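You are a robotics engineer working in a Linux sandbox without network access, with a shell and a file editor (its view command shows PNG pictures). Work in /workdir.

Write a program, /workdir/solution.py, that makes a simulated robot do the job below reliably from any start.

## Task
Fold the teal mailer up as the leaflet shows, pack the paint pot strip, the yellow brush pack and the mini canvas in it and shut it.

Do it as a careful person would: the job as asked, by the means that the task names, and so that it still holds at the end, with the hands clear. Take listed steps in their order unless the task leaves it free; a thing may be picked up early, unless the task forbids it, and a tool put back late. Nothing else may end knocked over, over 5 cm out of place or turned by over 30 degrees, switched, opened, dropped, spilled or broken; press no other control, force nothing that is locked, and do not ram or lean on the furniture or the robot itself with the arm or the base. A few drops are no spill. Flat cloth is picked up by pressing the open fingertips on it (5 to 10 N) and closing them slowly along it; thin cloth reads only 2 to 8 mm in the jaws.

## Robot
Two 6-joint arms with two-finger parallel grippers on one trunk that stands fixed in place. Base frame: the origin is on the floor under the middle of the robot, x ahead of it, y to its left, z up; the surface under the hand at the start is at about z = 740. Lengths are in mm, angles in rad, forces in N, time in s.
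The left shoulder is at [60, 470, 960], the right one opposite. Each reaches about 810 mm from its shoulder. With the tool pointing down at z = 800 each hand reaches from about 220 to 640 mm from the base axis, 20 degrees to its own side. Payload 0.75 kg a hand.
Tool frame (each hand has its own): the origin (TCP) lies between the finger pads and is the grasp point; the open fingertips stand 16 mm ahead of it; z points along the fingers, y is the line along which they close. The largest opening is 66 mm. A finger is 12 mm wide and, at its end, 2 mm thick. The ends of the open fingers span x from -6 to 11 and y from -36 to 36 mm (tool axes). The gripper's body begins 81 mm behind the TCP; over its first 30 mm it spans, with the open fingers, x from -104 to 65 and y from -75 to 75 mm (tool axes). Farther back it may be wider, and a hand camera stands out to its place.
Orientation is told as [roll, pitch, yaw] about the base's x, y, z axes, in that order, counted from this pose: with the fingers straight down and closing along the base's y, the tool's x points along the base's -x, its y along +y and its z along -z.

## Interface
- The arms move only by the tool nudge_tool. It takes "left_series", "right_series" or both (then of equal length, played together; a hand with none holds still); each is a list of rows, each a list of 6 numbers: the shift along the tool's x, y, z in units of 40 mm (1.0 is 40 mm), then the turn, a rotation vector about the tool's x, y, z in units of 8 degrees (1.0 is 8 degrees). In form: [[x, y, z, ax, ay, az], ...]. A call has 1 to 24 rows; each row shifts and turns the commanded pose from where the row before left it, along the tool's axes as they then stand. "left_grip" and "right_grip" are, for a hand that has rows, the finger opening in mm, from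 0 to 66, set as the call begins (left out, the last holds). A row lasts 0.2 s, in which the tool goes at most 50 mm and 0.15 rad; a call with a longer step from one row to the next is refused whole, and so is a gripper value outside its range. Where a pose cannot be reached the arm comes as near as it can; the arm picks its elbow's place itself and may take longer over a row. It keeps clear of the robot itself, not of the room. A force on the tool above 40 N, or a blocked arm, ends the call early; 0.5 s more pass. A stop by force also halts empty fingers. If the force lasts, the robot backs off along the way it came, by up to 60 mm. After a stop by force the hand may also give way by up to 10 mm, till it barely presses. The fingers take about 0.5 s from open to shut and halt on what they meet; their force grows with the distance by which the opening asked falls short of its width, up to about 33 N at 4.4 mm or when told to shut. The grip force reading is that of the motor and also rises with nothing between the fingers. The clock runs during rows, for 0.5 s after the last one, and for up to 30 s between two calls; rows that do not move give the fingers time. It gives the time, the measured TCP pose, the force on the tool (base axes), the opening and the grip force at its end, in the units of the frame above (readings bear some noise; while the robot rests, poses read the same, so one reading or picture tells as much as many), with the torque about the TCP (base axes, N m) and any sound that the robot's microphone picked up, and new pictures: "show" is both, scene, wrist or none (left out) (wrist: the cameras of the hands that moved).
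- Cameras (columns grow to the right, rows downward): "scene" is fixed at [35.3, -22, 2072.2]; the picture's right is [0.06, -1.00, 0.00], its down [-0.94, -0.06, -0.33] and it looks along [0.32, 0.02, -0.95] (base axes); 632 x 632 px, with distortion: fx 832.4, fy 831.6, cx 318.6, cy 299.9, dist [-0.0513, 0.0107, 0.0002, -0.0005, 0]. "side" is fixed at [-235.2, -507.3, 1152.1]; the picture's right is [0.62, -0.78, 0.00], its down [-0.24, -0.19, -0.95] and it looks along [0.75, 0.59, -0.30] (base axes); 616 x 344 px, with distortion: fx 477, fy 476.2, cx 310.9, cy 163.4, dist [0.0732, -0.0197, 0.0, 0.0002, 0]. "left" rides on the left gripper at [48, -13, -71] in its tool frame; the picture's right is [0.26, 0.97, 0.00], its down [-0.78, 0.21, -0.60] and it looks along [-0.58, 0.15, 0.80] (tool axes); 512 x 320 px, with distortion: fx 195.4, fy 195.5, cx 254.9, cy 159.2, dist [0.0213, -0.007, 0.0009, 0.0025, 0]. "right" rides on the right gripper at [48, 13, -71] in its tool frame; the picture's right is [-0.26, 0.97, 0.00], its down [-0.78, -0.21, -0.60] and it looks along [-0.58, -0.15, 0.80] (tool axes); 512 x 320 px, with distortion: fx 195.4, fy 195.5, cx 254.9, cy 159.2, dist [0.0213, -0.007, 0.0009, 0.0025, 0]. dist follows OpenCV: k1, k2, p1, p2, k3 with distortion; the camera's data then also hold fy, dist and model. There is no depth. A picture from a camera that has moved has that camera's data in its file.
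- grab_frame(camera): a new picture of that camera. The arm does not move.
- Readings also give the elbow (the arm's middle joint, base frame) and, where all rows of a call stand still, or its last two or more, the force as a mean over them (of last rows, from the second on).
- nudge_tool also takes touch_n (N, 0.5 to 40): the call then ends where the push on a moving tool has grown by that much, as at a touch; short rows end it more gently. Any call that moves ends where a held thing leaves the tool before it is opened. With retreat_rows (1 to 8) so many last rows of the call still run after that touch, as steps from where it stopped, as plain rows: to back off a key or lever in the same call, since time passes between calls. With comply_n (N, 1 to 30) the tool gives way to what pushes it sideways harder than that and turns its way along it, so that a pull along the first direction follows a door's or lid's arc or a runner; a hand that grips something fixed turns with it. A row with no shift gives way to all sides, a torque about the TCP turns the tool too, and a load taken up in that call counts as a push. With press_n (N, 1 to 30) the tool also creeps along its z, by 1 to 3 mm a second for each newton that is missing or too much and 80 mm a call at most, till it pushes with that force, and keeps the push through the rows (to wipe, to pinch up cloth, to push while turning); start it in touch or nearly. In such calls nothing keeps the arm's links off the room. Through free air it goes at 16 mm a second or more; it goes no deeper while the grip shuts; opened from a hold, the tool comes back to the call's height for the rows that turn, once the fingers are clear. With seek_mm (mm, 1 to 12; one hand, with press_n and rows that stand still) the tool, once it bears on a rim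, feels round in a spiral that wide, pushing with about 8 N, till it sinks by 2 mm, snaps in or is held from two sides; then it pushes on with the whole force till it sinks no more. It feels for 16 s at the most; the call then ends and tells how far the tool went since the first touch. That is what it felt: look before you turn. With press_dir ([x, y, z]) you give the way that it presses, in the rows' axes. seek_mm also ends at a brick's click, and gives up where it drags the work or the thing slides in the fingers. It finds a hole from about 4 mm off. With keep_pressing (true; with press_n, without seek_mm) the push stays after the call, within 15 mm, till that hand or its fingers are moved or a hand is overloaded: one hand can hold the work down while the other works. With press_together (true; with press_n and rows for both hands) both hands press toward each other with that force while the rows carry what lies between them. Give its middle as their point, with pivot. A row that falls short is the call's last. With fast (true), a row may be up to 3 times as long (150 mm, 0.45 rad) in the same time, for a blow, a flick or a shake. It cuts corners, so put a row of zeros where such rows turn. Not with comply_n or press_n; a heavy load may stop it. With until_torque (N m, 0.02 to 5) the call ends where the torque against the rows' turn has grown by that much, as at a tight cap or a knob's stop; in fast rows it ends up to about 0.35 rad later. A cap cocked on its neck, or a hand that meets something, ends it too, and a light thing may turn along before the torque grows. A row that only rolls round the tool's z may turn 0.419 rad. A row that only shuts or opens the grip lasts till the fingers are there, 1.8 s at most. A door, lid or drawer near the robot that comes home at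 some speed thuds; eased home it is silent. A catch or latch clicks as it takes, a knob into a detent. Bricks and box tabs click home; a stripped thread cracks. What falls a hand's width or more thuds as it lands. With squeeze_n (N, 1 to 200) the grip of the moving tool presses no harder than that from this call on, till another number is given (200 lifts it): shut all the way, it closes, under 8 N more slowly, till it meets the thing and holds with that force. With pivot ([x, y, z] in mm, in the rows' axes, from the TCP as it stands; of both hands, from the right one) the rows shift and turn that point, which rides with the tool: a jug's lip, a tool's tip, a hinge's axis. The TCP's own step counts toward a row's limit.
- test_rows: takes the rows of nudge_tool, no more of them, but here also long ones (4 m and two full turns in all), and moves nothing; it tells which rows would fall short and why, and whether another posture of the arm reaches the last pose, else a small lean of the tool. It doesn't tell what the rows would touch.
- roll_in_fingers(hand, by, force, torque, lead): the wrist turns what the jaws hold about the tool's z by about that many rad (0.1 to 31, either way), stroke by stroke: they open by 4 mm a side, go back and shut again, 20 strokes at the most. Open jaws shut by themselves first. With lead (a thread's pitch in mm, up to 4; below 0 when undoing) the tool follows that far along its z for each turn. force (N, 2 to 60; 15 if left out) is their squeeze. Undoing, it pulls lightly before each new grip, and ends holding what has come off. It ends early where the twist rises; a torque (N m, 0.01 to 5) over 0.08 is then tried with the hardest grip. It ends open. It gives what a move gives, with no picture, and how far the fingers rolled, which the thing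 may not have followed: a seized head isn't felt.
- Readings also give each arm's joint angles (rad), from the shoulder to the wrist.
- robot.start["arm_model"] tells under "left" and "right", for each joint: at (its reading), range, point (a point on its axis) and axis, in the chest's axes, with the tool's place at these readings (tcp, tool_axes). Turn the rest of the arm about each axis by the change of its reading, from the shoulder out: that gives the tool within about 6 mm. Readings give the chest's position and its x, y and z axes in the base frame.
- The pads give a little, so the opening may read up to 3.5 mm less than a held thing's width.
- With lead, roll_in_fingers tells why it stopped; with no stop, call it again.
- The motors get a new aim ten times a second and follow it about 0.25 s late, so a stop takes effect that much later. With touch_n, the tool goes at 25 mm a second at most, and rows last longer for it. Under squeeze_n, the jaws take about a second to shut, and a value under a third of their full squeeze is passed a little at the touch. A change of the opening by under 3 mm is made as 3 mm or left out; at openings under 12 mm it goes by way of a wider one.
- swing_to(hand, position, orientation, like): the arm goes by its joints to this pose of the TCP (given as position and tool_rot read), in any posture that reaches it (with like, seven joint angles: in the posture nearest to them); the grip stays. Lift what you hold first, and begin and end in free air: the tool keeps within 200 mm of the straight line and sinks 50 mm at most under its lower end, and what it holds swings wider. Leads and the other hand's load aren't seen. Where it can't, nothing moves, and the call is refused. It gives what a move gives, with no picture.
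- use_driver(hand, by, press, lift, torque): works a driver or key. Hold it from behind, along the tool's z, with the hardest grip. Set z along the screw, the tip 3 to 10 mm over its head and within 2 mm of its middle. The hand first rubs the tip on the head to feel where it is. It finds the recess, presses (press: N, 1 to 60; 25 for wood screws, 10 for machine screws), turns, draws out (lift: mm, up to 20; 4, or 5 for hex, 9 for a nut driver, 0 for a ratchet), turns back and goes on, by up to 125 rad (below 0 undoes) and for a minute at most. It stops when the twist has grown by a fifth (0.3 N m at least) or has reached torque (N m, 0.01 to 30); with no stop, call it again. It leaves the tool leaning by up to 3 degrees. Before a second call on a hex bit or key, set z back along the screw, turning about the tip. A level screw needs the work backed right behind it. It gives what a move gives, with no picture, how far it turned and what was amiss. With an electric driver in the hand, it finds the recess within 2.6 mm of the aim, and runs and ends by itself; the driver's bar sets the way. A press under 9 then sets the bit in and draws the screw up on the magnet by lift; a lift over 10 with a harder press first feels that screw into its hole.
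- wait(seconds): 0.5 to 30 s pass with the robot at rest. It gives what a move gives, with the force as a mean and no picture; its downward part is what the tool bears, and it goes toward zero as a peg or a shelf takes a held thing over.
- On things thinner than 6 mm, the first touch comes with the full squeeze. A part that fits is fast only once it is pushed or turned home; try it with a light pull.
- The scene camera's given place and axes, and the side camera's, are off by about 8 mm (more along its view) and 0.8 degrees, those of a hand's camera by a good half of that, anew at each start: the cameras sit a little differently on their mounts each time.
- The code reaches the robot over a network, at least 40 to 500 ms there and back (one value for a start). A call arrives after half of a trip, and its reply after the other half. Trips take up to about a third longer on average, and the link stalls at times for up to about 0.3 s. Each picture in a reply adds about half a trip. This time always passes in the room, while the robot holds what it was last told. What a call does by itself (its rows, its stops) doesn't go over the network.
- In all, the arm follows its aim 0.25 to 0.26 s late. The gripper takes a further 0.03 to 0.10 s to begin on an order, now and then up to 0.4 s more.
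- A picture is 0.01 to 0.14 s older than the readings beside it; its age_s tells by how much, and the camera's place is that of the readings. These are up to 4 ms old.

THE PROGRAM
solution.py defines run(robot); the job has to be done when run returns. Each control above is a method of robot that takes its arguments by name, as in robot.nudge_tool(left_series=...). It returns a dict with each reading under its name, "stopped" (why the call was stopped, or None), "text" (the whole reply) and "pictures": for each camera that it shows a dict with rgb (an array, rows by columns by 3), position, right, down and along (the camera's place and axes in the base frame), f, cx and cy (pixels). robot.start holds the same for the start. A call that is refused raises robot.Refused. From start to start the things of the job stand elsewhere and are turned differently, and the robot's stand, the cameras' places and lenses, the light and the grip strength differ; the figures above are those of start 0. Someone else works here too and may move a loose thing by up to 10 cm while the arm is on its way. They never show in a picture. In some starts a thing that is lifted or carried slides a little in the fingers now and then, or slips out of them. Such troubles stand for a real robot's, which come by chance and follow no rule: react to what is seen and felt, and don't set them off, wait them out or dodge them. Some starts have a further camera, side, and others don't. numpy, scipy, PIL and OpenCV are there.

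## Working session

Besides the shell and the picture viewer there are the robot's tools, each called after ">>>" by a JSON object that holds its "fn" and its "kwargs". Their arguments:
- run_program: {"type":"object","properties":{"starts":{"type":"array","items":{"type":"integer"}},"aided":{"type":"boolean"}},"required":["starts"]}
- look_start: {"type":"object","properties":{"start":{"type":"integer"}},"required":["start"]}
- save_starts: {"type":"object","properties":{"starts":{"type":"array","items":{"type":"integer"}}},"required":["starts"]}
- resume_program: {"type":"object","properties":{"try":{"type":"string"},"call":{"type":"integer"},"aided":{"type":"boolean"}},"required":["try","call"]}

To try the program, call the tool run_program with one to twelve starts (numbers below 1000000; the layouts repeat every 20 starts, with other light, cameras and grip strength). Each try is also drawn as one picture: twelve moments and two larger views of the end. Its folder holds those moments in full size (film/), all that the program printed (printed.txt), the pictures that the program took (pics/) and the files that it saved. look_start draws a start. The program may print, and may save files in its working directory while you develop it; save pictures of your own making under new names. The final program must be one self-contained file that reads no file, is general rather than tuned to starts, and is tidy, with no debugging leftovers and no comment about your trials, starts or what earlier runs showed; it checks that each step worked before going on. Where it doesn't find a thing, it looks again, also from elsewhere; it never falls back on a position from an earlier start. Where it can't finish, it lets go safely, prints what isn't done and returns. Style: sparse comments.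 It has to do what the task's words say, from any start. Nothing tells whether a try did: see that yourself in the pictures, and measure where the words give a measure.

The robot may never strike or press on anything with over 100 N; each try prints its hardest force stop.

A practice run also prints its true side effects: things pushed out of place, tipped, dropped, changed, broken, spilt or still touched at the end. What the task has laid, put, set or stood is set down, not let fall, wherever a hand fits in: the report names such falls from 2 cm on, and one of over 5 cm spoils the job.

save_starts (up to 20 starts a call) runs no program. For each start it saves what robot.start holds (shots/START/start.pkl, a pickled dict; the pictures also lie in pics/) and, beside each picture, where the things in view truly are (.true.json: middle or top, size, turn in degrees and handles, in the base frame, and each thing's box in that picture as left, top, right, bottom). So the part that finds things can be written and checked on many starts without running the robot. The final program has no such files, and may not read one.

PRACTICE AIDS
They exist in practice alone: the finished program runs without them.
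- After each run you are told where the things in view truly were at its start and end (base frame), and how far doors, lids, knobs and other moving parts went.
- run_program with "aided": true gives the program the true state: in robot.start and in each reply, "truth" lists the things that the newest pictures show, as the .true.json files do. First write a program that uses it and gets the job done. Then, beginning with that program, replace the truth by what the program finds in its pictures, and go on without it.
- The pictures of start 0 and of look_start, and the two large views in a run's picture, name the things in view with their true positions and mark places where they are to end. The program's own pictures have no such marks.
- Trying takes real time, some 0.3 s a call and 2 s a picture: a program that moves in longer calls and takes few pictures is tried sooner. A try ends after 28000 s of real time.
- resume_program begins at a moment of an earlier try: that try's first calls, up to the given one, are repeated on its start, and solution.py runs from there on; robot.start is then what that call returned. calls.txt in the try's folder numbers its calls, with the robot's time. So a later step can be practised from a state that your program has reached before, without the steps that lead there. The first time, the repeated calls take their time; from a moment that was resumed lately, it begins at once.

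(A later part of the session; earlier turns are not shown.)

```bash
cd /workdir; cat src/b_2items.py; cat dev/fallen.py; cat dev/drop.py; cat dev/mk; cat src/dbg.py
```

```text
STRIP, BRUSHES, CANVAS = 'paint pot strip', 'yellow brush pack', 'mini canvas'
SIZES = {STRIP: (154, 24, 19), BRUSHES: (155, 28, 16), CANVAS: (76, 51, 16)}
SURE = {STRIP: 0.4, BRUSHES: 0.33, CANVAS: 0.5}


def ramp(x, low, high):
    return np.clip((x - low) / (high - low), 0, 1)


def table_around(features, overall, res):
    """The table's colour from spot to spot, grown outward from where it is like the overall one."""
    table = overall
    for _ in range(3):
        bare = np.float32(np.all(np.abs(features - table) < (0.28, 0.14, 0.6), 2))[..., None]
        small = cv2.resize(np.dstack([features * bare, bare]), None, fx=res / 15, fy=res / 15,
                           interpolation=cv2.INTER_AREA)
        small = cv2.resize(cv2.GaussianBlur(small, (0, 0), 4), bare.shape[:2])
        table = (small[..., :3] + 0.01 * overall) / (small[..., 3:] + 0.01)
    return table


def colour_maps(view, middle, half, res, z):
    """How white, yellow, red, blue or bare each spot on the level z looks, judged against the table around it."""
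    features = colour_features(np.nan_to_num(view.from_above(view.rgb, middle, half, res, z)))
    green_over_blue = features[..., 0] + features[..., 1]
    warm, green, light = (features - table_around(features, view.table, res)).transpose(2, 0, 1)
    lit, dim = ramp(light, -1.1, -0.7), ramp(light, -1.7, -1.3)
    teal = ramp(np.minimum(green - 0.3, green_over_blue + 0.2), 0, 0.2)
    maps = {'white': lit * ramp(-warm, 0.1, 0.25) * ramp(warm, -1.0, -0.7) * (1 - teal),
            'yellow': lit * ramp(warm + 0.3 * np.minimum(light + 0.2, 0), 0.2, 0.5) * ramp(green, -0.45, -0.3),
            'red': dim * ramp(-green, 0.25, 0.5), 'blue': dim * ramp(-green_over_blue, 0, 0.15) * ramp(-warm, 0.6, 0.9)}
    maps['yellow'] -= cv2.morphologyEx(maps['yellow'], cv2.MORPH_OPEN, np.ones((int(24 / res) * 2 + 1,) * 2))
    maps['not yellow'] = (1 - maps['yellow']) * (features[..., 2] > np.log(10.1))
    maps['bare'] = np.maximum(teal, lit * (1 - ramp(np.abs(warm), 0.1, 0.25)))
    maps['coloured'] = 1 + 2 * np.max([teal, 1 - dim, ramp(warm + 0.35 * np.minimum(light, 0), 0.05, 0.3)], 0)
    maps['x edge'], maps['y edge'] = sharp_edges(view, middle, half, res, z)
    return {name: np.float32(m) for name, m in maps.items()}


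def sharp_edges(view, middle, half, res, z):
    """The gradient of the blue channel, scaled to about 1 on the crest of any sharp edge."""
    blue = view.from_above(np.log(view.rgb[..., 2] + 10), middle, half, res, z)
    blur = max(res * 0.7, view.mm_per_pixel(middle) * 0.5)
    fine = cv2.GaussianBlur(blue, (0, 0), blur / res)
    rise = np.nan_to_num(np.gradient(fine)) * (blur + view.mm_per_pixel(middle)) / res
    crest = cv2.dilate(np.hypot(*rise), np.ones((int(4 / res) * 2 + 1,) * 2))
    return rise / np.maximum(crest, 0.06)


def item_pattern(name, yaw, res, side, packed):
    """Weights for the colour maps. The item's flank, which shows as a band toward side, counts for nothing."""
    length, width, _ = SIZES[name]
    n = int((length / 2 + 22) / res)
    x, y = np.mgrid[-n:n + 1, -n:n + 1] * res
    c, s = cos_sin(yaw)

    def beyond(shift):
        u, v = (x - shift[0]) * c + (y - shift[1]) * s, (y - shift[1]) * c - (x - shift[0]) * s
        if name == STRIP:
            return np.hypot(np.minimum(np.abs(u % 26 - 13), 13) + np.maximum(np.abs(u) - 78, 0), v) - 12
        return np.maximum(np.abs(u) - length / 2, np.abs(v) - width / 2)

    within = lambda d: ramp(-d, -res / 2, res / 2)
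    top, whole = beyond((0, 0)), np.min([beyond(side * k) for k in (0, 0.5, 1)], 0)
    inside, around = within(top), within(whole - 7) - within(whole)
    if name == CANVAS:
        rim, core = np.gradient(inside), within(top + 3)
        rim /= np.hypot(*rim).sum() / 2
        return {'x edge': rim[0], 'y edge': rim[1],
                'coloured': packed * 0.25 * around / around.sum() - core / core.sum()}
    if name == STRIP:
        pot = lambda u: within(np.hypot(x - u * c, y - u * s) - 7)
        pattern = {'white': inside - sum(pot(u) for u in (-39, -13, 13, 39, 65)) - around, 'bare': -inside / 2,
                   'yellow': 1.5 * pot(-39), 'red': 3 * pot(-13), 'blue': 3 * pot(13)}
    else:
        pattern = {'yellow': inside - around, 'bare': around / 4 - inside, 'not yellow': -inside / 5}
    total = sum(np.maximum(p, 0).sum() for p in pattern.values())
    return {colour: p / total for colour, p in pattern.items()}


def match_item(view, name, middle, reach, res, yaws, level):
    length, _, height = SIZES[name]
    n = int(reach / res)
    maps = colour_maps(view, middle, (n + int((length / 2 + 22) / res)) * res, res, level + height)
    side = (view.c[:2] - middle[:2]) * height / (view.c[2] - level)
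    best = -9, None
    for yaw in yaws:
        match = sum(cv2.matchTemplate(maps[colour], np.float32(weights), cv2.TM_CCORR)
                    for colour, weights in item_pattern(name, yaw, res, side, level > TABLE).items())
        i, j = np.unravel_index(match.argmax(), match.shape)
        if match[i, j] > best[0]:
            best = match[i, j], vec(middle[0] + (i - n) * res, middle[1] + (j - n) * res, yaw, 0, level)
    return best


def find_item(view, name, middle, reach, level=TABLE):
    """Score and place (x, y, yaw, slope, level) of the best match for an item that lies flat, face up."""
    yaws = np.arange(0, 360 if name == STRIP else 180, 5)
    _, place = match_item(view, name, vec(*middle[:2]), reach, 3.0, yaws, level)
    return match_item(view, name, place[:2], 9, 1.0, place[2] + np.arange(-5, 5.1, 1), level)
exec(open('/workdir/dev/lib.py').read())
import base64, zlib
def load(run):
    L=pickle.load(open(f'/workdir/runs/{run}/log.pkl','rb'))
    f=glob.glob(f'/workdir/runs/{run}/state_*.txt')[0]
    d=pickle.loads(zlib.decompress(base64.b64decode(open(f).read().split("'")[1])))
    j=Job.__new__(Job)
    for h in ('left','right'):
        a=Arm.__new__(Arm); a.__dict__.update(d[h]); setattr(j,h,a)
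    j.arms=j.left,j.right
    return L,j
def view(j,e):
    for a in j.arms: x=e[a.name]; a.q,a.width,a.cal=x['q'],x['w'],x['cal']
    j.scene_fix=e['scene_fix']; j.place=e['place']; j.angles=e['angles']
    (n,p),=e['pictures'].items()
    return j.view_of(n,{**p,'rgb':cv2.imdecode(p['rgb'],1)})
def true(L,k,name):
    for e in L[k::-1]:
        for t in e['truth'] or []:
            if t['name']==name:
                f=L[k]['fix']; return np.r_[rz(f[2])[:2,:2]@t['centre'][:2]+f[:2],t['centre'][2]],t['yaw']+f[2],t['tilt']
def draw(v,name,place):
    p,R=lying(name,place); im=np.clip(v.rgb,0,255).astype(np.uint8).copy()
    c=v.project(p)
    cv2.polylines(im,[cv2.convexHull(np.int32(v.project(p+(CUBE*bulk(name))@R.T)))],True,(255,0,255),1)
    s=int(np.clip(100*v.lens['f']/max(v.depth(p),50),40,150))
    return cv2.resize(cv2.getRectSubPix(im,(2*s,2*s),(float(c[0]),float(c[1]))),(200,200))
NAMES={'pps':STRIP,'ybp':BRUSHES,'mc':CANVAS}
def cases(run):
    L,j=load(run); idx={e['n']:k for k,e in enumerate(L)}
    for l in open(f'/workdir/runs/{run}/lines.txt'):
        w=l.split()
        if len(w)<3 or w[1] not in('spot','locate'): continue
        k=idx[int(w[0])]; name=NAMES[w[2]]
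        if w[1]=='spot':
            ks=[i for i in range(k-3,k+1) if L[i]['pictures'] and L[i]['where'][-1]=='spot']
            if len(ks)!=2 or ks[1]-ks[0]!=2 or ks[1]==k: continue
        else:
            ks=[k-2,k-1,k]
            if w[-1]!='3': continue
        yield w[0],w[1],name,[view(j,L[i]) for i in ks],true(L,ks[-1],name)
def one(run):
    out=[]
    for n,kind,name,vs,t in cases(run):
        t0=time.time(); sc,p=find_fallen(vs,name,t[0]+((40,-60,0) if kind=='locate' else (8,-8,0)),170 if kind=='locate' else 132)
        c,R=lying(name,p); e=rz(-t[1])@(c-t[0]); dy=int((p[2]-t[1]+90)%180-90)
        bad=norm(e*(0.7,1,0.6))>(7 if kind=='spot' else 20) or abs(dy)>(7 if kind=='spot' else 20)
        out.append((bad,'%s %s %s %s %.2f err %s %d slope %d/%d lev %d %.1fs'%(run[-2:],n,kind,name[:6],sc,np.round(e).astype(int),dy,p[3],t[2],p[4]-740,time.time()-t0),[draw(v,name,p) for v in vs[:2]],kind,name,sc))
    return out
if __name__=='__main__':
    from multiprocessing import Pool
    every='-a' in sys.argv
    R=sum(Pool(2).map(one,[a for a in sys.argv[1:] if a[0]!='-']),[])
    for r in R:
        if r[0] or every: print('!' if r[0] else ' ',r[1])
    for kind in('locate','spot'):
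        for name in SIZES:
            X=[r for r in R if r[3:5]==(kind,name)]
            if X: print(kind,name,len(X),'bad',sum(r[0] for r in X),'good scores',np.sort([round(r[5]*100) for r in X if not r[0]])[:5])
    ims=sum([r[2] for r in R if r[0] or every],[])[:50]
    if ims: grid(ims,10)
MAX_TRIES = 30
import random
_travel, _lay, _achieve = Dbg.travel, Dbg.lay_in_tray, Dbg.achieve
DROPS = 3
def fall(s, arm, name, pose, v):
    s.move({arm: pose}, step=14, grip={arm: min(66, SIZES[name][1] + 8)}, hold=3)
    s.move({arm: pose.backed(45)}, step=14)
    s.move({arm: arm.goal}, grip={arm: 0}, hold=2)
    s.snap('scene', 'left', 'right')
    p = s.item(name); t = s.T[name]
    s.say('DROP', ab(name), int(v), 'lies', np.round(s.local(vec(*p[:2], 0))[:2]), 'yaw', int((p[2] - s.place[2]) % 180 - 90), 'z', t['centre'][2] - 740, 'tilt', t['tilt'], '' if name in s.fresh else 'stale')
    raise Failed('test drop')
def travel(s, arm, pose, **args):
    s.count = getattr(s, 'count', {})
    if s.carried and s.tray_stands():
        name = s.carried[1]; k = s.count[name] = s.count.get(name, 0) + 1
        if k <= DROPS:
            rnd = random.Random(int(s.left.cal[0] * 1e6) + sum(s.count.values()))
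            v = rnd.choice([rnd.uniform(10, 130), rnd.uniform(10, 130), 0, rnd.uniform(130, 230)])
            out = rz(s.place[2])[:, 1] * arm.side
            _travel(s, arm, pose.shifted(out * (v + 30 * (v > 0))), **args)
            fall(s, arm, name, pose.shifted(out * (v - 10 * (v > 0))), v)
    return _travel(s, arm, pose, **args)
def achieve(s, what, action, worked):
    last = None; tries = 0
    while not worked():
        now = dict(getattr(s, 'count', {}))
        tries = tries + 1 if now == last or max([0] + [c for n, c in now.items() if n in what]) > DROPS else 0; last = now
        if tries == 5: raise Failed('%s did not work' % what)
        s.attempt(what, action)
    s.done.append(what); s.moving.clear()
Dbg.travel, Dbg.achieve = travel, achieve
def quiet(*a): pass
_print = print
def print(*a):
    if not str(a[0]).startswith('Trouble'): _print(*a)
#!/bin/bash
# dev/mk [experiment.py|-] [run:call,run:call|-] ['extra code']
cd /workdir; cat src/[a-h]_*.py src/dbg.py > solution.py
[ -n "$1" ] && [ "$1" != - ] && cat dev/$1.py >> solution.py
if [ -n "$2" ] && [ "$2" != - ]; then for s in ${2//,/ }; do cat runs/${s%:*}/state_${s#*:}.txt >> solution.py; echo "STATES.append(STATE)" >> solution.py; done; fi
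[ -n "$3" ] && echo "$3" >> solution.py
python3 -c "import ast;ast.parse(open('/workdir/solution.py').read())"


import pickle, time, base64, zlib, traceback
np.set_printoptions(precision=1, suppress=True, linewidth=220)
REF = {'teal mailer': (0, 0), 'back wall': (91.1, 0), 'front wall': (-90.9, 0), 'lid': (180.4, 0), 'tuck flap': (266, 0)}
for _n, _s in (('left', 1), ('right', -1)):
    REF.update({_n + ' back ear': (89.7, _s * 127.3), _n + ' front ear': (-89.7, _s * 127.3), _n + ' inner wall': (0, _s * 198.35), _n + ' outer wall': (0, _s * 133), _n + ' wall top': (0, _s * 165.8), _n + ' lid wing': (181.7, _s * 113.8)})
ab = lambda n: ''.join(w[0] for w in n.split()) if ' ' in n else n
SHOW = False
VERBOSE = False
STOP_AFTER = None
MAX_TRIES = 3


class Halt(Exception): pass
SC = [0]; _ff = find_fallen
def find_fallen(*a):
    r = _ff(*a); SC[0] = r[0]; return r


class Dbg(Job):
    def __init__(s, robot):
        s.n = 0; s.T = {}; s.fresh = set(); s.log = []; s.lines = []; s.fix = None; s.verbose = True; s.tries = {}
        super().__init__(robot)
        s.note(robot.start)

    def note(s, r):
        for t in r.get('truth', []): s.T[t['name'].replace('teal mailer ', '')] = t
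        s.fresh = {t['name'].replace('teal mailer ', '') for t in r.get('truth', [])}

    def call(s, name, **args):
        h = s.heard
        where = [f.name for f in traceback.extract_stack()[:-1] if f.name not in ('call', 'move', 'reach', 'wrapped', '<lambda>', '<listcomp>', 'look')][-2:]
        if SHOW and name == 'nudge_tool' and 'show' not in args and (SHOW is True or set(where) & set(SHOW)): args['show'] = 'wrist'
        try: r = super().call(name, **args)
        except s.robot.Refused as e: s.say('REFUSED', name, e); raise
        s.n += 1; s.note(r); s.reply = r
        if r['stopped']: s.say('STOP', where, r['stopped'][:90])
        if s.heard != h: s.say('SOUND', where[-1], s.heard[len(h):])
        pics = {k: {**p, 'rgb': cv2.imencode('.jpg', p['rgb'], [1, 97, cv2.IMWRITE_JPEG_SAMPLING_FACTOR, cv2.IMWRITE_JPEG_SAMPLING_FACTOR_444])[1]} for k, p in (r.get('pictures') or {}).items()}
        s.log.append(dict(n=s.n, name=name, where=where, text=r['text'], t=r.get('t'), **{a.name: dict(q=a.q, aim=a.aim, cmd=a.command, way=a.way, felt=a.felt, w=a.width, goal=(a.goal.p, a.goal.R, a.goal.force), cal=a.cal, mount=a.mount) for a in s.arms}, truth=r.get('truth'), pictures=pics or None, scene_fix=s.scene_fix, place=s.place, angles=dict(s.angles), loose=set(s.loose), fix=s.fix))
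        if name == 'nudge_tool' and s.place is not None and s.fix is not None:
            s.rep('/'.join(where), *[a for a in s.arms if a.name + '_series' in args], quiet=True)
        return r

    def say(s, *a, quiet=False):
        line = '%d ' % s.n + ' '.join(str(x) for x in a); s.lines.append(('  ' if quiet else '') + line)
        if VERBOSE and not quiet or a[0] in ('FINISHED', 'HALT'): print(line)

    def true_place(s):
        if s.fix is None:
            names = [n for n in s.fresh if n in REF]
            a = np.array([complex(*REF[n]) for n in names]); b = np.array([complex(*s.T[n]['centre'][:2]) for n in names])
            r = np.sum((b - b.mean()) * np.conj(a - a.mean())); r /= abs(r); o = b.mean() - r * a.mean()
            p = vec(o.real, o.imag, np.degrees(np.angle(r)))
            dy = s.place[2] - p[2]; s.fix = vec(*(s.place[:2] - rz(dy)[:2, :2] @ p[:2]), dy)
        m = s.T['teal mailer']
        return s.fixed(vec(*m['centre'][:2], (m['yaw'] + 270) % 360 - 180))

    def fixed(s, p): return vec(*(rz(s.fix[2])[:2, :2] @ p[:2] + s.fix[:2]), p[2] + s.fix[2])

    def truth(s):
        if not s.T or not s.fresh: return ''
        m = s.T['teal mailer']; d = s.true_place() - s.place
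        return 'box %s t%s z%d ' % (np.round(np.r_[rz(-s.place[2])[:2, :2] @ d[:2], d[2]]).astype(int), m['tilt'], m['centre'][2] - 741) + ' '.join('%s=%.0f' % (ab(n), s.T[n]['now']) for n in sorted(s.fresh) if abs(s.T[n].get('now', 0)) > 1.5 and (n in s.loose or abs(s.T[n]['now'] - s.angles[n]) > 4))

    def rep(s, tag, *arms, quiet=False):
        M = rz(s.place[2]); o = tag + ' '; I = lambda v: str(np.round(v).astype(int))
        for a in arms:
            p = a.pose().p
            o += '%s %s e%s F%s w%.1f | ' % (a.name[0].upper(), I(s.local(p)), I(M.T @ (p - a.goal.p)), I(M.T @ a.felt), a.width)
        s.say(o + s.truth(), quiet=quiet)

    def snap(s, *cams):
        for c in cams: s.call('grab_frame', camera=c)
        s.say('snap', s.truth())

    def calibrate(s):
        super().calibrate()
        if s.T: s.true_place()
        s.say('cal', s.place, s.fix)

    def item(s, name):
        t = s.T[name]; return s.fixed(vec(*t['centre'][:2], t['yaw']))

    def item_error(s, name, p):
        if name not in s.T: return ''
        t = s.item(name); return 'err %s %d z%d tilt %d sc %.2f%s' % (np.round(rz(-t[2])[:2, :2] @ (p[:3] - t)[:2]), (p[2] - t[2] + 90) % 180 - 90, lying(name, p)[0][2] - s.T[name]['centre'][2], s.T[name]['tilt'], SC[0], '' if name in s.fresh else ' (stale)')

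    def locate(s, name):
        n = s.n; p = super().locate(name); s.say('locate', ab(name), np.round(p), s.item_error(name, p), s.n - n, quiet=s.n - n < 2); return p

    def spot(s, arm, name, *a, **k):
        p = super().spot(arm, name, *a, **k); s.say('spot', ab(name), np.round(p), s.item_error(name, p), quiet=True); return p

    def seat_in_fingers(s, arm, name, along):
        x = super().seat_in_fingers(arm, name, along); o = ''
        if name in s.T:
            now = arm.pose(); o = 'true %s tilt %s' % (np.round((now.R @ tool(along).T).T @ (vec(*s.item(name)[:2], s.T[name]['centre'][2]) - now.p)), s.T[name]['tilt'])
        m = cv2.matchTemplate(x, getattr(s, 'seat0', x)[:, 20:-20], cv2.TM_CCOEFF_NORMED); s.seat0 = x
        s.say('seat', ab(name), m.argmax() - 20, round(float(m.max()), 2), o, quiet=True); return x

    def attempt(s, what, action):
        s.tries[what] = s.tries.get(what, 0) + 1
        if s.tries[what] > MAX_TRIES: raise Halt('tries')
        s.say('>', what, quiet=True)
        def wrapped():
            try: action()
            except Exception as e: s.say('TROUBLE', str(e)[:80], [(f.name, f.lineno) for f in traceback.extract_tb(e.__traceback__)][1:-1], quiet=isinstance(e, Failed)); raise
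        before = {n: s.T[n].get('now', 0) for n in s.T}
        super().attempt(what, wrapped)
        o = ''
        if s.T:
            d = s.true_place() - s.place
            o = 'err%s ' % np.round(d).astype(int) + ' '.join('%s=%.0f/%.0f' % (ab(n), s.T[n]['now'], s.angles[n]) for n in HINGES if n in s.T and (abs(s.T[n]['now'] - before.get(n, 0)) > 6 or abs(s.T[n]['now'] - s.angles[n]) > 12))
            for n in SIZES:
                if n in what and 'pack' in what[:5]: p = s.item(n); o += ' item %s yaw %d z%d tilt %s' % (np.round(s.local(vec(*p[:2], 0))[:2]), (p[2] - s.place[2]) % 180 - 90, s.T[n]['centre'][2] - 740, s.T[n]['tilt'])
        s.say(what.replace('the ', '').replace('making room at', 'aside')[:18], np.round(s.place).astype(int), o)
        s.checkpoint(str(s.n))
        if STOP_AFTER and STOP_AFTER in what: raise Halt('stop')

    def work(s):
        if s.place is None: return super().work()
        for step in s.steps():
            if step[0] not in s.done: s.achieve(*step)

    def save(s):
        pickle.dump(s.log, open('log.pkl', 'wb')); open('lines.txt', 'w').write('\n'.join(s.lines) + '\n')

    def checkpoint(s, tag):
        skip = ('carried', 'robot', 'log', 'lines', 'left', 'right', 'arms', 'reply')
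        plain = lambda a: {k: ((v.p, v.R, v.force) if isinstance(v, Pose) else v) for k, v in a.__dict__.items()}
        d = dict(job={k: v for k, v in s.__dict__.items() if k not in skip}, left=plain(s.left), right=plain(s.right))
        open('state_%s.txt' % tag, 'w').write('STATE = %r\n' % base64.b64encode(zlib.compress(pickle.dumps(d))).decode())

    @classmethod
    def restore(cls, robot, state):
        d = pickle.loads(zlib.decompress(base64.b64decode(state)))
        s = cls.__new__(cls); s.angles = dict.fromkeys(HINGES, 0.); s.loose = set(); s.moving = set(); s.carried = None; s.upset = set(); s.dropped = set(); s.items = {}; s.packed = set(); s.done = []
        s.__dict__.update(d['job']); s.robot = robot; s.log = []; s.lines = []; s.tries = {}
        for h in ('left', 'right'):
            a = Arm.__new__(Arm); a.lost = False; a.__dict__.update(d[h]); a.goal = Pose(*a.goal); setattr(s, h, a)
        s.arms = s.left, s.right; s.items = {k: p if len(p) == 5 else np.r_[p, 0, TABLE] for k, p in s.items.items()}
        return s


STATES = []
def experiment(j): j.work()
def run(robot):
    j = min((Dbg.restore(robot, s) for s in STATES), key=lambda j: sum(norm(a.joints - robot.start[a.name + '_joint angles']) for a in j.arms)) if STATES else Dbg(robot)
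    try:
        experiment(j)
        j.say('FINISHED')
    except (Halt, Failed) as e:
        j.say('HALT', e)
    except Exception:
        j.say(traceback.format_exc()[-600:])
    j.save()
```

```bash
cd /workdir; cat src/c_job.py src/h_job.py; cat dev/sum2; cat dev/lib.py
```

```text
WALL_STATES = [(0, 0, 0), (12, 8, 8), (25, 20, 12), (40, 40, 30), (52, 58, 51), (65, 65, 65), (78, 75, 85),
               (50, 22, 3), (28, 60, 3), (50, 60, 8), (90, 81, 98)]
RANGES = {'back wall': (0, 110), 'front wall': (0, 110), 'lid': (0, 90), 'tuck flap': (0, 90),
          **{side + ' lid wing': (0, 100) for side in SIDES.values()},
          **{side + end + ' ear': (-50, 90) for side in SIDES.values() for end in (' front', ' back')}}


def tool(lean_u=0, lean_v=0, spin=0):
    """Tool axes: the hand leans toward +u and +v by these angles, and is spun about its fingers."""
    return expm(np.radians(vec(-lean_v, lean_u, 0))) @ rz(spin) @ DOWN


def hand(arm, lean_u=0, lean_out=0, spin=0):
    """The same, mirrored for the right hand."""
    return tool(lean_u, lean_out * arm.side, spin * arm.side)


def wall_angles(side, state):
    return {side + ' ' + part: angle for part, angle in zip(('outer wall', 'wall top', 'inner wall'), state)}


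class Eyes(Rig):
    """Knows where the mailer is (place: x, y, yaw) and how far each of its creases is folded (angles)."""

    def __init__(self, robot):
        super().__init__(robot)
        self.scene_fix = np.zeros(6)
        self.place = None
        self.angles = dict.fromkeys(HINGES, 0.0)
        self.loose, self.moving = set(), set()

    def view_of(self, name, picture):
        if name == 'scene':
            view = View(picture, picture['position'], camera_axes(picture))
            view.nudge(self.scene_fix)
        else:
            arm = self.left if name == 'left' else self.right
            view = View(picture, *arm.camera_pose(arm.joints_of(picture)))
        for arm in self.arms:
            if arm.name != name:
                view.hide(arm.balls())
        return view

    def look(self, name):
        return self.view_of(name, self.call('grab_frame', camera=name)['pictures'][name])

    def at(self, p, R, force=(0, 0, 0)):
        """A pose that is given in the mailer's frame."""
        M = rz(self.place[2])
        return Pose(on_table(self.place, vec(*p)), M @ R, M @ vec(*force))

    def local(self, p):
        return rz(-self.place[2]) @ (p - vec(*self.place[:2], TABLE))

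    def tips(self, arm):
        return self.local(arm.pose().p)

    def parked(self, arm):
        return Pose((130, 190 * arm.side, 1000), hand(arm, spin=-70))

    def ready(self, arm):
        return Pose((self.place[0] - 70, self.place[1] + 300 * arm.side, TABLE + 170), hand(arm, 0, 30, -75))

    def calibrate(self):
        """Finds both arms' errors, the scene camera's and the blank's place from views of the blank."""
        stations = [(330, 170, 940, 0, 10, -20), (400, 130, 860, -20, 0, 20), (330, 150, 830, 10, 45, -70),
                    (430, 170, 850, 0, 20, -125), (340, 120, 820, 0, 0, -60), (340, 130, 820, -20, 0, 15),
                    (400, 140, 840, 15, 50, -20), (330, 130, 850, 20, 15, -100)]
        for arm in self.arms:
            self.swing(arm, self.parked(arm))
        for _ in range(3):
            before = self.sight_from_scene()
            self.place = before[1][3]
            sights = []
            for x, y, z, *turns in stations:
                poses = {arm: Pose((x, y * arm.side, z), hand(arm, *turns)) for arm in self.arms}
                pictures = self.move(poses, step=35, free=True, hold=2, show='wrist')['pictures']
                for arm in self.arms:
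                    sight = sight_blank(self.view_of(arm.name, pictures[arm.name]), self.place)
                    if sight is not None:
                        sights.append((arm, arm.joints_of(pictures[arm.name]), sight))
                self.solve_calibration(before, sights)
            self.move({arm: [arm.goal.shifted((0, 40 * arm.side, 100)), self.parked(arm)] for arm in self.arms},
                      step=35, free=True)
            after = self.sight_from_scene()
            still = norm(after[1][3] - self.place) < 9
            if still and min(sum(sight[0] is arm for sight in sights) for arm in self.arms) > 4:
                return
        raise Failed('the hand cameras could not be matched to the blank')

    def sight_from_scene(self):
        for _ in range(3):
            picture = self.call('grab_frame', camera='scene')['pictures']['scene']
            sight = sight_blank(self.view_of('scene', picture), vec(320, 0, 0), half=500, spread=66)
            if sight is not None:
                return (picture['position'], camera_axes(picture)), sight
        raise Failed('no flat mailer in sight')

    def solve_calibration(self, scene, sights):
        sigma = np.r_[CAL_SIGMA, CAL_SIGMA, [10.0] * 3, np.radians([0.8] * 3), 100, 100, 20]
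        mean = np.r_[np.zeros(36), self.place]
        (c, R), scene_sight = scene

        def errors(z):
            x = mean + z * sigma
            cal = {self.left: x[:15], self.right: x[15:30]}
            out = [sight_error(sight, *arm.camera_pose(q, cal[arm]), x[36:]) for arm, q, sight in sights]
            out = [e / (1 + e @ e / 40) ** 0.25 for e in out]
            return np.concatenate([z, sight_error(scene_sight, c + x[30:33], expm(x[33:36]) @ R, x[36:])] + out)

        now = np.r_[self.left.cal, self.right.cal, self.scene_fix, self.place]
        x = mean + least_squares(errors, (now - mean) / sigma, method='lm', xtol=1e-4, ftol=1e-4).x * sigma
        self.left.cal, self.right.cal, self.scene_fix, self.place = x[:15], x[15:30], x[30:36], x[36:]
        for arm in self.arms:
            arm.goal = arm.pose(arm.aim)

    def expect(self, angles):
        self.angles.update(angles)
        self.loose.update(angles)
        self.moving.update(angles)

    def survey(self):
        """With both hands out of the way: the mailer's place and angles, from all three cameras."""
        for lift in (0, 50, 100):
            self.move({arm: arm.route(self.ready(arm).shifted(UP * lift)) for arm in self.arms}, step=35, free=True)
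            self.move({arm: arm.goal for arm in self.arms}, grip=dict.fromkeys(self.arms, 66))
            views = [self.look(name) for name in ('scene', 'left', 'right')]
            found = search_mailer(views[0], self.place, self.angles, 200, 45)
            starts = [found] if norm(found - self.place) < 12 else [found, self.place]
            fits = [self.fit_from(views, place) for place in starts]
            place, angles, agreeing = max(fits, key=lambda fit: overlap(views, *fit[:2]))
            if agreeing > 120:
                self.place = place
                self.angles.update({name: angles[name] for name in self.loose})
                return
        raise Failed('the mailer is not to be seen')

    def fit_from(self, views, place):
        choices = [[{name: angle} for angle in range(low, high + 1, 10)]
                   for name, (low, high) in RANGES.items() if name in self.moving]
        choices += [[wall_angles(side, state) for state in WALL_STATES]
                    for side in SIDES.values() if side + ' outer wall' in self.moving]
        place = fit_mailer(views, place, self.angles, self.loose, (14, 8))[0]
        return fit_mailer(views, place, search_angles(views, place, self.angles, choices), self.loose)

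    def glance(self):
        """Follows a small shift of the mailer while the hands stay at work."""
        place, _, agreeing = fit_mailer([self.look('scene')], self.place, self.angles, self.loose)
        if agreeing > 80:
            self.place = place


class Job(Closer):
    def __init__(self, robot):
        super().__init__(robot)
        self.done = []

    def steps(self):
        """Each step: what it achieves, how it is done, and how to tell that it has worked."""
        a = self.angles
        for name in SIZES:
            yield ('making room at the ' + name, partial(self.put_aside, name),
                   lambda name=name: name not in self.dropped and not in_the_way(name, self.items[name]))
        yield 'placing the blank', partial(self.slide, BLANK_PLACE), lambda: not self.astray(BLANK_PLACE, 18, 5)
        yield 'raising the wing', self.at_place(BLANK_PLACE, self.raise_wing), lambda: a['left lid wing'] > 28
        yield 'the back wall', self.at_place(BLANK_PLACE, self.fold_back_wall), lambda: a['back wall'] > 79
        yield 'placing the blank again', partial(self.slide, BOX_PLACE), lambda: not self.astray(BOX_PLACE, 14, 4)
        yield 'creasing the front wall', self.at_place(BOX_PLACE, self.crease_front_wall), lambda: a['front wall'] > 15
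        yield 'the front wall', self.at_place(BOX_PLACE, self.fold_front_wall), lambda: a['front wall'] > 79
        for arm in (self.right, self.left):
            yield ('the %s ears' % arm.name, partial(self.fold_ears, arm),
                   lambda arm=arm: min(a[arm.name + ' front ear'], a[arm.name + ' back ear']) >= EAR_IN)
        for arm in self.arms:
            yield 'the %s side wall' % arm.name, partial(self.fold_side_wall, arm), partial(self.wall_locked, arm)
        for name in SIZES:
            yield 'packing the ' + name, partial(self.pack, name), lambda name=name: name in self.packed
        yield 'the tuck flap', self.crease_tuck_flap, lambda: a['tuck flap'] > 48
        for arm in self.arms:
            yield ('the %s wing of the lid' % arm.name, partial(self.crease_wing, arm),
                   lambda arm=arm: a[arm.name + ' lid wing'] > 80)
        yield 'lowering the lid', self.lower_lid, lambda: a['lid'] > 42
        yield 'shutting the lid', self.shut_lid, lambda: a['lid'] > 83

    def at_place(self, place, action):
        """The action, unless the blank has first to be slid back to its place."""
        return lambda: self.slide(place) if self.astray(place, 32, 12) else action()

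    def wall_locked(self, arm):
        if self.angles[arm.name + ' outer wall'] < 80:
            return False
        held = {**wall_angles(arm.name, WALL_STATES[-1]), arm.name + ' front ear': 90, arm.name + ' back ear': 90}
        if arm is self.right:
            held.update({'front wall': 90, 'back wall': 90})
        self.angles.update(held)
        self.loose -= set(held)
        return True

    def attempt(self, what, action):
        try:
            action()
        except (Failed, self.robot.Refused) as trouble:
            print('Trouble with %s: %s' % (what, trouble))
            self.let_go()
        self.survey()

    def achieve(self, what, action, worked):
        tries = 0
        while not worked():
            if tries == 8:
                raise Failed('%s did not work' % what)
            self.attempt(what, action)
            tries += 1
        self.done.append(what)
        self.moving.clear()

    def work(self):
        self.calibrate()
        self.items = {name: self.locate(name) for name in SIZES}
        for step in self.steps():
            self.achieve(*step)


def run(robot):
    job = Job(robot)
    try:
        job.work()
    except (Failed, robot.Refused) as trouble:
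        job.let_go()
        print('Gave up: %s. Not done: %s.' % (trouble, ', '.join(s[0] for s in job.steps() if s[0] not in job.done)))
#!/bin/bash
cd /workdir; for r in "$@"; do echo "== $r"; sed -n '/> packing/,$p' runs/$r/lines.txt | grep -E "DROP|[0-9] packing|[0-9] locate |[0-9] spot |TROUBLE|STOP|HALT|FINISH" | grep -v "test drop" | sed "s/  */ /g; s/\[ /[/g; s/\.\([] ]\)/\1/g; s/ \[(.*//; s/packing/pk/" | cut -c1-125; done
import pickle, json, glob, sys, time
for f in sorted(glob.glob('/workdir/src/[a-h]_*.py')): exec(compile(open(f).read(), f, 'exec'))
np.set_printoptions(precision=1, suppress=True, linewidth=200)
def start(s): return pickle.load(open(f'/workdir/shots/{s}/start.pkl','rb'))
def truth(s,cam='scene'):
    t=json.load(open(f'/workdir/shots/{s}/pics/000_{cam}.true.json')); t=t if isinstance(t,list) else t.get('things',t)
    return {e['name']:e for e in t}
def rawview(p): return View(p,p['position'],camera_axes(p))
def grid(ims,n,path='/workdir/tmp/v.png'):
    ims=list(ims); ims+=[ims[0]*0]*(-len(ims)%n)
    cv2.imwrite(path,np.vstack([np.hstack(ims[i:i+n]) for i in range(0,len(ims),n)])[...,::-1])
```

```bash
cd /workdir; cat src/a_core.py; cat src/d_hands.py; ls runs | tail -40
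```

```text
"""Folds the teal mailer, packs the paint pot strip, the brush pack and the canvas in it, and shuts it.

Lengths are in mm, forces in N and crease angles in degrees. In the mailer's frame u runs from the front wall
to the lid, v to the left and z up from the table.
"""
import itertools
import re
from contextlib import suppress
from functools import partial

import cv2
import numpy as np
from scipy.optimize import least_squares, minimize
from scipy.spatial import KDTree
from scipy.spatial.transform import Rotation

TABLE = 740.0
UP = np.array([0.0, 0.0, 1.0])
LEVEL = np.array([1.0, 1.0, 0.0])
DOWN = np.diag([-1.0, 1.0, -1.0])
TIP = np.array([2.5, 0.0, 16.0])
HAND_CORNERS = np.array([(x, y, -81) for x in (-30, 30) for y in (-75, 75)] + [(65, 0, -76), (-104, 0, -100)])
STAND_EDGE, STAND_TOP = 190.0, 857.0
UPPER, CRANK, FORE, HAND = 300.0, 59.55, 300.0, 199.7
Q_MIN = np.array([-3.0, -1.78, 0.3, -3.0, -1.8, -3.0])
Q_MAX = np.array([3.0, 1.2, 3.05, 3.0, 2.15, 3.0])
STIFFNESS = np.array([120.0, 265.0, 230.0, 100.0, 120.0, 40.0]) * 1000
SAG, SAG_AT_REST = np.array([0, -0.16, -0.15, -0.67, -0.43, 0]), np.array([0, -0.12, -0.28, 0, 0.08, 0])
FRICTION, FRICTION_PER_LOAD = np.array([0.25, 0.23, 0.4, 0.07, 0.04, 0.25]), np.array([0, 0.08, 0, 0.27, 0.3, 0])
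UPRIGHT = np.array([0.7, 0.4, 1.6, 0, 0.9, 0])
CAL_SIGMA = np.r_[np.radians([2, 1.5, 1.5, 3, 3, 3]), [9.0] * 3, [7.0] * 3, np.radians([0.7] * 3)]


class Failed(Exception):
    pass


def vec(*a):
    return np.array(a, float)


def norm(v):
    return float(np.linalg.norm(v))


def unit(v):
    return np.asarray(v, float) / (norm(v) + 1e-12)


def cos_sin(deg):
    return np.cos(np.radians(deg)), np.sin(np.radians(deg))


def expm(w):
    return cv2.Rodrigues(np.asarray(w, float))[0]


def logm(R):
    return Rotation.from_matrix(R).as_rotvec()


def turn(axis, rad):
    c, s = np.cos(rad), np.sin(rad)
    if axis == 0:
        return np.array([[1, 0, 0], [0, c, -s], [0, s, c]])
    if axis == 1:
        return np.array([[c, 0, s], [0, 1, 0], [-s, 0, c]])
    return np.array([[c, -s, 0], [s, c, 0], [0, 0, 1]])


def rx(deg):
    return turn(0, np.radians(deg))


def ry(deg):
    return turn(1, np.radians(deg))


def rz(deg):
    return turn(2, np.radians(deg))


def chain(side, q):
    """TCP, tool axes, and a point and direction of each joint axis."""
    shoulder = vec(60, 470 * side, 960)
    A = turn(2, -side * q[0])
    B = A @ turn(1, q[1])
    C = B @ turn(1, q[2])
    D = C @ turn(2, -side * q[3])
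    E = D @ turn(1, q[4])
    R = E @ turn(2, -side * q[5])
    elbow = shoulder + B @ vec(CRANK, 0, UPPER)
    wrist = elbow + C[:, 2] * FORE
    points = np.array([shoulder, shoulder, elbow, wrist, wrist, wrist])
    axes = np.array([-side * A[:, 2], A[:, 1], B[:, 1], -side * C[:, 2], D[:, 1], -side * E[:, 2]])
    return wrist + R[:, 2] * HAND, R, points, axes


def gravity_load(R, points, axes):
    """Torque of the links' weight about each joint, N m."""
    hand = 64 * R[:, 2]
    fore = hand + 1.03 * (points[3] - points[2])
    upper = fore + 1.66 * (points[2] - points[1])
    return np.sum(np.cross([upper, upper, fore, hand, hand, hand], [0, 0, -0.00981]) * axes, 1)


def inverse(side, p, R, near):
    """Joint angles for a TCP pose, or None beyond reach."""
    w = p - R[:, 2] * HAND - vec(60, 470 * side, 960)
    upper, crank = np.hypot(UPPER, CRANK), np.arctan2(CRANK, UPPER)
    c = (w @ w - upper ** 2 - FORE ** 2) / (2 * upper * FORE)
    if abs(c) > 1:
        return None
    bend = np.arccos(c)
    q0 = -side * np.arctan2(w[1], w[0])
    q1 = np.arctan2(np.hypot(w[0], w[1]), w[2]) - np.arctan2(FORE * np.sin(bend), upper + FORE * c) - crank
    N = (turn(2, -side * q0) @ turn(1, q1 + bend + crank)).T @ R
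    f = 1 if near[4] > 0 else -1
    q = vec(q0, q1, bend + crank, -side * np.arctan2(f * N[1, 2], f * N[0, 2]),
            f * np.arccos(np.clip(N[2, 2], -1, 1)), -side * np.arctan2(f * N[2, 1], -f * N[2, 0]))
    q[[3, 5]] = near[[3, 5]] + (q[[3, 5]] - near[[3, 5]] + np.pi) % (2 * np.pi) - np.pi
    return q


def hand_balls(opening):
    """Middles (tool axes, from the fingertips) and radii of balls that cover a hand."""
    balls = [((-80, 0, -140), 45), ((52, 0, -95), 20), ((0, 0, -130), 45), ((0, 0, -175), 45)]
    for s in (1, -1):
        balls += [((0, s * 55, -102), 32)]
        balls += [((0, s * (opening / 2 + d * 0.15), -d), 5 + d * 0.3) for d in (2, 10, 20, 35, 52, 75)]
    return balls


class Pose:
    """Place of the fingertips' middle, tool axes, and the force that the tips are to exert."""

    def __init__(self, p, R, force=(0, 0, 0)):
        self.p, self.R, self.force = vec(*p), R, vec(*force)

    def shifted(self, d):
        return Pose(self.p + d, self.R, self.force)

    def backed(self, distance):
        return self.shifted(-distance * self.R[:, 2])

    def pushing(self, force=(0, 0, 0)):
        return Pose(self.p, self.R, force)

    def toward(self, other, t):
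        return Pose(self.p + (other.p - self.p) * t, self.R @ expm(logm(self.R.T @ other.R) * t),
                    self.force + (other.force - self.force) * t)


class Arm:
    """One arm, with its calibration (joint zeros, shoulder shift, camera mount) and its friction."""

    def __init__(self, name, start):
        self.name, self.side = name, 1 if name == 'left' else -1
        self.cal = np.zeros(15)
        self.lag = np.zeros((2, 6))
        self.read(start)
        p, R = chain(self.side, self.q)[:2]
        picture = start['pictures'][name]
        self.mount = R.T @ (picture['position'] - p), R.T @ camera_axes(picture)
        self.restart(self.q)

    def read(self, reply):
        self.joints = np.array(reply[self.name + '_joint angles'])
        R = Rotation.from_euler('xyz', reply[self.name + '_tool_rot']).as_matrix() @ DOWN
        coarse = np.delete(self.joints, 2)
        q = inverse(self.side, vec(*reply[self.name + '_position']), R, coarse)
        self.q = q if q is not None and np.abs(q - coarse).max() < 0.01 else coarse
        self.width = reply[self.name + '_width']
        self.felt = vec(*reply.get(self.name + '_mean force', reply[self.name + '_contact_force']))

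    def restart(self, command):
        self.command, self.aim, self.way, self.lost = command, self.q, np.zeros(6), True
        self.goal = self.pose()

    def pose(self, q=None, cal=None):
        cal = self.cal if cal is None else cal
        p, R = chain(self.side, (self.q if q is None else q) + cal[:6])[:2]
        return Pose(p + cal[6:9] + R @ TIP, R)

    def solve(self, pose, near=None):
        near = self.q if near is None else near
        q = inverse(self.side, pose.p - pose.R @ TIP - self.cal[6:9], pose.R, near + self.cal[:6])
        if q is None or np.any(q - self.cal[:6] < Q_MIN) or np.any(q - self.cal[:6] > Q_MAX):
            return None
        return q - self.cal[:6]

    def nearest(self, pose, near):
        """A pose and its joint angles. Just beyond the joints' ranges, the hand turns a little about its tips."""
        q = self.solve(pose, near)
        if q is not None:
            return pose, q

        def error(q):
            got = self.pose(q)
            return np.r_[got.p - pose.p, 30 * logm(pose.R.T @ got.R)]

        low, high = Q_MIN + 0.005, Q_MAX - 0.005
        fit = least_squares(error, np.clip(near, low, high), bounds=(low, high), xtol=1e-5, ftol=1e-4)
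        if norm(fit.fun) > 7:
            raise Failed('a pose is out of the %s arm\'s reach' % self.name)
        return self.pose(fit.x).pushing(pose.force), fit.x

    def reaches(self, pose):
        """Whether a pose lies well within the joints' ranges, with the hand clear of the robot's stand."""
        q = self.solve(pose, UPRIGHT)
        if q is None or q[1] > 1.17 or q[2] < 0.68 or abs(q[5]) > 2.85:
            return False
        p, R = chain(self.side, q)[:2]
        return all(x > STAND_EDGE or z > STAND_TOP for x, _, z in p + HAND_CORNERS @ R.T)

    def route(self, *poses):
        """Straight legs for the tips, on which the hand turns as the joints would have it."""
        path, last = [], self.goal
        for pose in poses:
            a, b = self.nearest(last, UPRIGHT)[1], self.nearest(pose, UPRIGHT)[1]
            n = int(np.abs(b - a)[3:].max() / 0.3) + 1
            path += [Pose(last.p + (pose.p - last.p) * k / n, self.pose(a + (b - a) * k / n).R)
                     for k in range(1, n)] + [pose]
            last = pose
        return path

    def balls(self):
        """Middles and radii of balls that cover the arm."""
        tool, joints = self.pose(), chain(self.side, self.q + self.cal[:6])[2] + self.cal[6:9]
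        return [(tool.p + tool.R @ p, r) for p, r in hand_balls(self.width)] + \
            [(p, 55) for k in (1, 2) for p in np.linspace(joints[k], joints[k + 1], 8)]

    def camera_pose(self, q, cal=None):
        cal = self.cal if cal is None else cal
        tool = self.pose(q, cal)
        return tool.p + tool.R @ (self.mount[0] + cal[9:12] - TIP), tool.R @ expm(cal[12:]) @ self.mount[1]

    def joints_of(self, picture):
        R = camera_axes(picture) @ self.mount[1].T
        q = inverse(self.side, picture['position'] - R @ self.mount[0], R, self.q)
        return self.q if q is None else q

    def row_to(self, pose, near):
        """The row that leads to a pose, with the joints' friction and give allowed for."""
        q = self.nearest(pose, near)[1]
        p, R, points, axes = chain(self.side, q)
        aim = q + np.cross(axes, p + R @ TIP - points) @ pose.force / STIFFNESS
        moved = np.abs(aim - self.aim) > 4e-4
        self.way = np.where(moved, np.sign(aim - self.aim), self.way)
        self.aim = np.where(moved, aim, self.aim)
        load = gravity_load(R, points, axes)
        lag = SAG * load + SAG_AT_REST + self.way * (FRICTION + FRICTION_PER_LOAD * np.abs(load))
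        command = aim + np.radians(lag) + np.where(self.way > 0, self.lag[1], self.lag[0]) * np.abs(self.way)
        p0, R0 = chain(self.side, self.command)[:2]
        p1, R1 = chain(self.side, command)[:2]
        self.command = command
        return q, np.r_[R0.T @ (p1 - p0) / 40, logm(R0.T @ R1) / np.radians(8)].tolist()

    def learn(self):
        """After a free move: what is left of the error is friction."""
        error = np.clip(self.aim - self.q, -0.006, 0.006)
        for k, way in enumerate((-1, 1)):
            self.lag[k] = np.clip(self.lag[k] + error * np.where(self.way == way, 0.35, 0.15), -0.025, 0.025)
        self.aim = np.where(error * self.way < -2e-3, self.q, self.aim)


def camera_axes(picture):
    u, _, vt = np.linalg.svd(np.array([picture['right'], picture['down'], picture['along']]).T)
    return u @ vt


class Rig:
    """Moves both arms along paths that are given in true space."""

    def __init__(self, robot):
        self.robot = robot
        self.left, self.right = Arm('left', robot.start), Arm('right', robot.start)
        self.arms = self.left, self.right
        self.heard = ''

    def call(self, name, **args):
        reply = getattr(self.robot, name)(**args)
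        if 'left_position' in reply:
            for arm in self.arms:
                arm.read(reply)
        self.heard += ' '.join(line for line in reply['text'].splitlines() if line.startswith('heard'))
        return reply

    def swing(self, arm, pose):
        """Sets the command outright, so that it is known exactly."""
        arm.goal = pose
        arm.row_to(pose, arm.q)
        p, R = chain(arm.side, arm.command)[:2]
        try:
            self.call('swing_to', hand=arm.name, position=p.tolist(), like=np.insert(arm.command, 2, 0).tolist(),
                      orientation=Rotation.from_matrix(R @ DOWN).as_euler('xyz').tolist())
            arm.lost = False
        except self.robot.Refused:
            arm.restart(arm.q)

    def move(self, paths, step=25.0, grip=None, free=False, hold=1, loosely=3, **args):
        """Plays the paths (lists of poses) together. Returns the last reply."""
        paths = {arm: [arm.goal] + (path if isinstance(path, list) else [path]) for arm, path in paths.items()}
        poses = {arm: [] for arm in paths}
        for k in range(1, max(map(len, paths.values()))):
            legs = {arm: (path[min(k - 1, len(path) - 1)], path[min(k, len(path) - 1)]) for arm, path in paths.items()}
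            n = int(np.ceil(max(max(1, norm(b.p - a.p) / step, norm(b.force - a.force) / 5,
                                    norm(logm(a.R.T @ b.R)) / min(0.1, step * 0.012)) for a, b in legs.values())))
            for arm, (a, b) in legs.items():
                poses[arm] += [a.toward(b, (i + 1) / n) for i in range(n)]
        for arm in paths:
            q = arm.q
            for k, pose in enumerate(poses[arm]):
                poses[arm][k], q = arm.nearest(pose, q)
            poses[arm] += poses[arm][-1:] * hold
        for arm, opening in (grip or {}).items():
            args[arm.name + '_grip'] = float(opening)
        show = args.pop('show', None)
        first, total = 0, len(poses[arm])
        while first < total:
            rows = {}
            for arm in poses:
                q, rows[arm.name + '_series'] = arm.q, []
                for arm.goal in poses[arm][first:first + 24]:
                    q, row = arm.row_to(arm.goal, q)
                    rows[arm.name + '_series'].append(row)
            if show and first + 24 >= total:
                rows['show'] = show
            reply = self.call('nudge_tool', **rows, **args)
            for arm in self.arms:
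                if reply['stopped'] or arm.name + ' hand out of reach' in reply['text']:
                    poses.setdefault(arm, [arm.goal] * total)
                    arm.restart(arm.q)
                    if arm in paths:
                        self.swing(arm, arm.pose())
            if not reply['stopped']:
                first += 24
                continue
            row = re.search(r'row (\d+).*held thing left', reply['stopped'])
            if not (row and loosely):
                raise Failed(reply['stopped'])
            first = min(first + max(int(row.group(1)) - 1, 0), total - 1)
            loosely -= 1
        for arm in paths:
            if free is True or free is arm:
                self.swing(arm, arm.goal) if arm.lost else arm.learn()
        return reply

    def reach(self, paths, tolerance=1.6, **args):
        """A move through free air that is corrected until the tips are in place."""
        reply = self.move(paths, free=True, **args)
        for _ in range(3):
            off = {arm: arm.goal for arm in paths if norm(arm.goal.p - arm.pose().p) > tolerance}
            if not off:
                break
            reply = self.move(off, free=True)
        return reply


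def on_panel(name, angles, u, v, z=CARD / 2):
    """A point of the flat blank in its folded place, and the axes of its panel."""
    R, t = folded(angles)[name]
    return R @ vec(u, v, z) + t, R


def touching(normal, R):
    """From the middle of the card to the middle of the shut fingertips that touch it on the side of normal."""
    return normal * (CARD / 2 + 2 * abs(normal @ R[:, 1]) + 6 * abs(normal @ R[:, 0]))


def jaw(R, way):
    """The direction in which the jaws open, on the side of way."""
    return R[:, 1] * np.sign(R[:, 1] @ way)


class Hands(Eyes):
    """Ways to hold the mailer and to move its panels. Paths give (point, tool axes, force) in the mailer's frame."""

    def other(self, arm):
        return self.right if arm is self.left else self.left

    def pause(self, seconds):
        self.call('wait', seconds=seconds)

    def press(self, arm, u, v, R, force, via=90):
        """Holds a flat panel down with the shut fingertips."""
        self.move({arm: arm.route(self.at((u, v, via), R))}, grip={arm: 0}, free=True)
        self.reach({arm: self.at((u, v, 14), R)})
        self.move({arm: self.at((u, v, 3), R, -4 * UP)}, step=4)
        self.move({arm: self.at(self.tips(arm), R, -force * UP)}, step=4)

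    def unpress(self, arm, lift=80):
        light = arm.goal.pushing()
        self.move({arm: [light, light.backed(12)]}, step=5, hold=0)
        self.move({arm: arm.goal.shifted(UP * lift)}, free=True)

    def before_wall(self, arm):
        return self.at((-100, 130 * arm.side, 105), hand(arm, -5, 15, 90))

    def clasp(self, arm, v=50, z=20, lean=20):
        """Holds the mailer down by its front wall, after drawing it back to its place if it has strayed."""
        grasp = lambda: self.at((-61.5, v * arm.side, z), hand(arm, 0, lean, 90))
        self.reach({arm: arm.route(self.before_wall(arm), grasp().backed(80 - z))}, grip={arm: 44}, tolerance=3)
        self.reach({arm: grasp()}, step=12)
        self.pinch(arm, 'the front wall')
        if self.astray(BOX_PLACE, 20, 7):
            self.place = BOX_PLACE.copy()
            self.reach({arm: grasp()}, step=10)
            self.glance()
        self.move({arm: arm.pose().pushing(-15 * UP)}, step=4)

    def unclasp(self, arm):
        light = arm.goal.pushing()
        self.move({arm: light})
        self.move({arm: light}, grip={arm: 30}, hold=2)
        self.move({arm: [light.backed(80 - self.local(light.p)[2]), self.before_wall(arm)]}, step=20, free=True)

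    def pinch(self, arm, what):
        self.move({arm: arm.goal}, grip={arm: 0}, hold=4)
        if not 0.7 < arm.width < 6:
            raise Failed('%s is not between the fingers' % what)

    def astray(self, place, mm, degrees):
        return norm(self.place[:2] - place[:2]) > mm or abs(self.place[2] - place[2]) > degrees

    def braced(self, arm, poses):
        """Paths for both hands: where the other one holds the mailer, it pushes back against these poses."""
        holder = self.other(arm)
        held = holder.goal
        if held.force[2] > -8:
            return {arm: poses}

        def toward_holder(pose):
            push, way = pose.force * LEVEL, (held.p - pose.p) * LEVEL
            if push @ way <= 0:
                return pose
            across = np.cross(UP, push)
            return pose.pushing(pose.force + across * np.clip(0.7 * (across @ way) / (push @ way), -0.4, 0.4))

        poses = [toward_holder(pose) for pose in poses]
        return {arm: poses, holder: [held.pushing(held.force * UP - 0.55 * pose.force * LEVEL) for pose in poses]}

    def sweep(self, arm, path, stops, push=0.0, most=16, step=5, gain=0.4, before=0.0):
        """Follows path(angle) from stop to stop, with a push along it that grows as the tips lag."""
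        way = lambda t: unit(path(t + 0.5)[0] - path(t - 0.5)[0])
        for first, last in zip(stops, stops[1:]):
            n, poses = max(1, int(abs(last - first) / step)), []
            for t, extra in zip(np.linspace(first, last, n + 1)[1:], np.linspace(before, push, n + 1)[1:]):
                p, R, force = path(t)
                poses.append(self.at(p, R, force + way(t) * extra))
            self.move(self.braced(arm, poses), step=30, hold=0)
            lag = (path(last)[0] - self.tips(arm)) @ way(last)
            before, push = push, np.clip(push + gain * lag, 0, most)
        return before

    def ease(self, arm, path, stops, force=(0, 0, 0), step=5):
        """Goes back with a panel that springs back."""
        self.sweep(arm, lambda t: path(t)[:2] + (vec(*force),), stops, most=0, step=step)

    def bear_down(self, arm, end, pose, top, beside=(0, 0, 0), follow=None):
        """Presses the front (end -1) or back wall over to the angle top, so that it comes to rest upright."""
        now = 140
        for k in range(9):
            t = min(top, now + 9)
            paths = self.braced(arm, [pose(t, np.clip(8 + 5 * (top - now), 0, 17 if k else 12))])
            paths.update(follow(t) if follow else {})
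            self.move(paths, step=4, hold=4 if k == 0 else 10 if now < top - 6 else 3)
            u, _, z = self.tips(arm) - beside
            u, z = end * u - 61.5, z - CARD / 2
            now = np.degrees(np.arctan2(z, u) % (2 * np.pi) + np.arcsin(min(1, 2.15 / np.hypot(u, z))))
            if now > top - 1.2:
                break
        self.move({arm: pose(top, 8)}, hold=0)
        self.pause(6)

    def let_go(self):
        """Takes the force off, opens the fingers and draws them out. A hand that pinches the card goes last."""
        for arm in sorted(self.arms, key=lambda arm: 0.7 < arm.width < 6):
            opening = {arm: min(66, arm.width + 26)} if arm.width > 0.7 else None
            for distance in (0, 30, 80):
                for away in (arm.pose().backed(distance), arm.pose().shifted(UP * distance)):
                    with suppress(Failed, self.robot.Refused):
                        self.move({arm: away}, step=12, hold=2, grip=opening, squeeze_n=200)
                        break
077_start9
078_start15
078_start17
078_start18
078_start20
078_start23
078_start27
078_start29
082_start29
083_start14
084_start23
085_start200
085_start201
085_start202
085_start203
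085_start204
085_start205
085_start206
085_start207
085_start208
085_start209
086_start210
086_start211
086_start212
086_start213
086_start214
086_start215
086_start216
086_start217
086_start218
086_start219
087_start30
087_start31
087_start32
087_start33
087_start35
087_start36
087_start37
087_start38
088_start30
```

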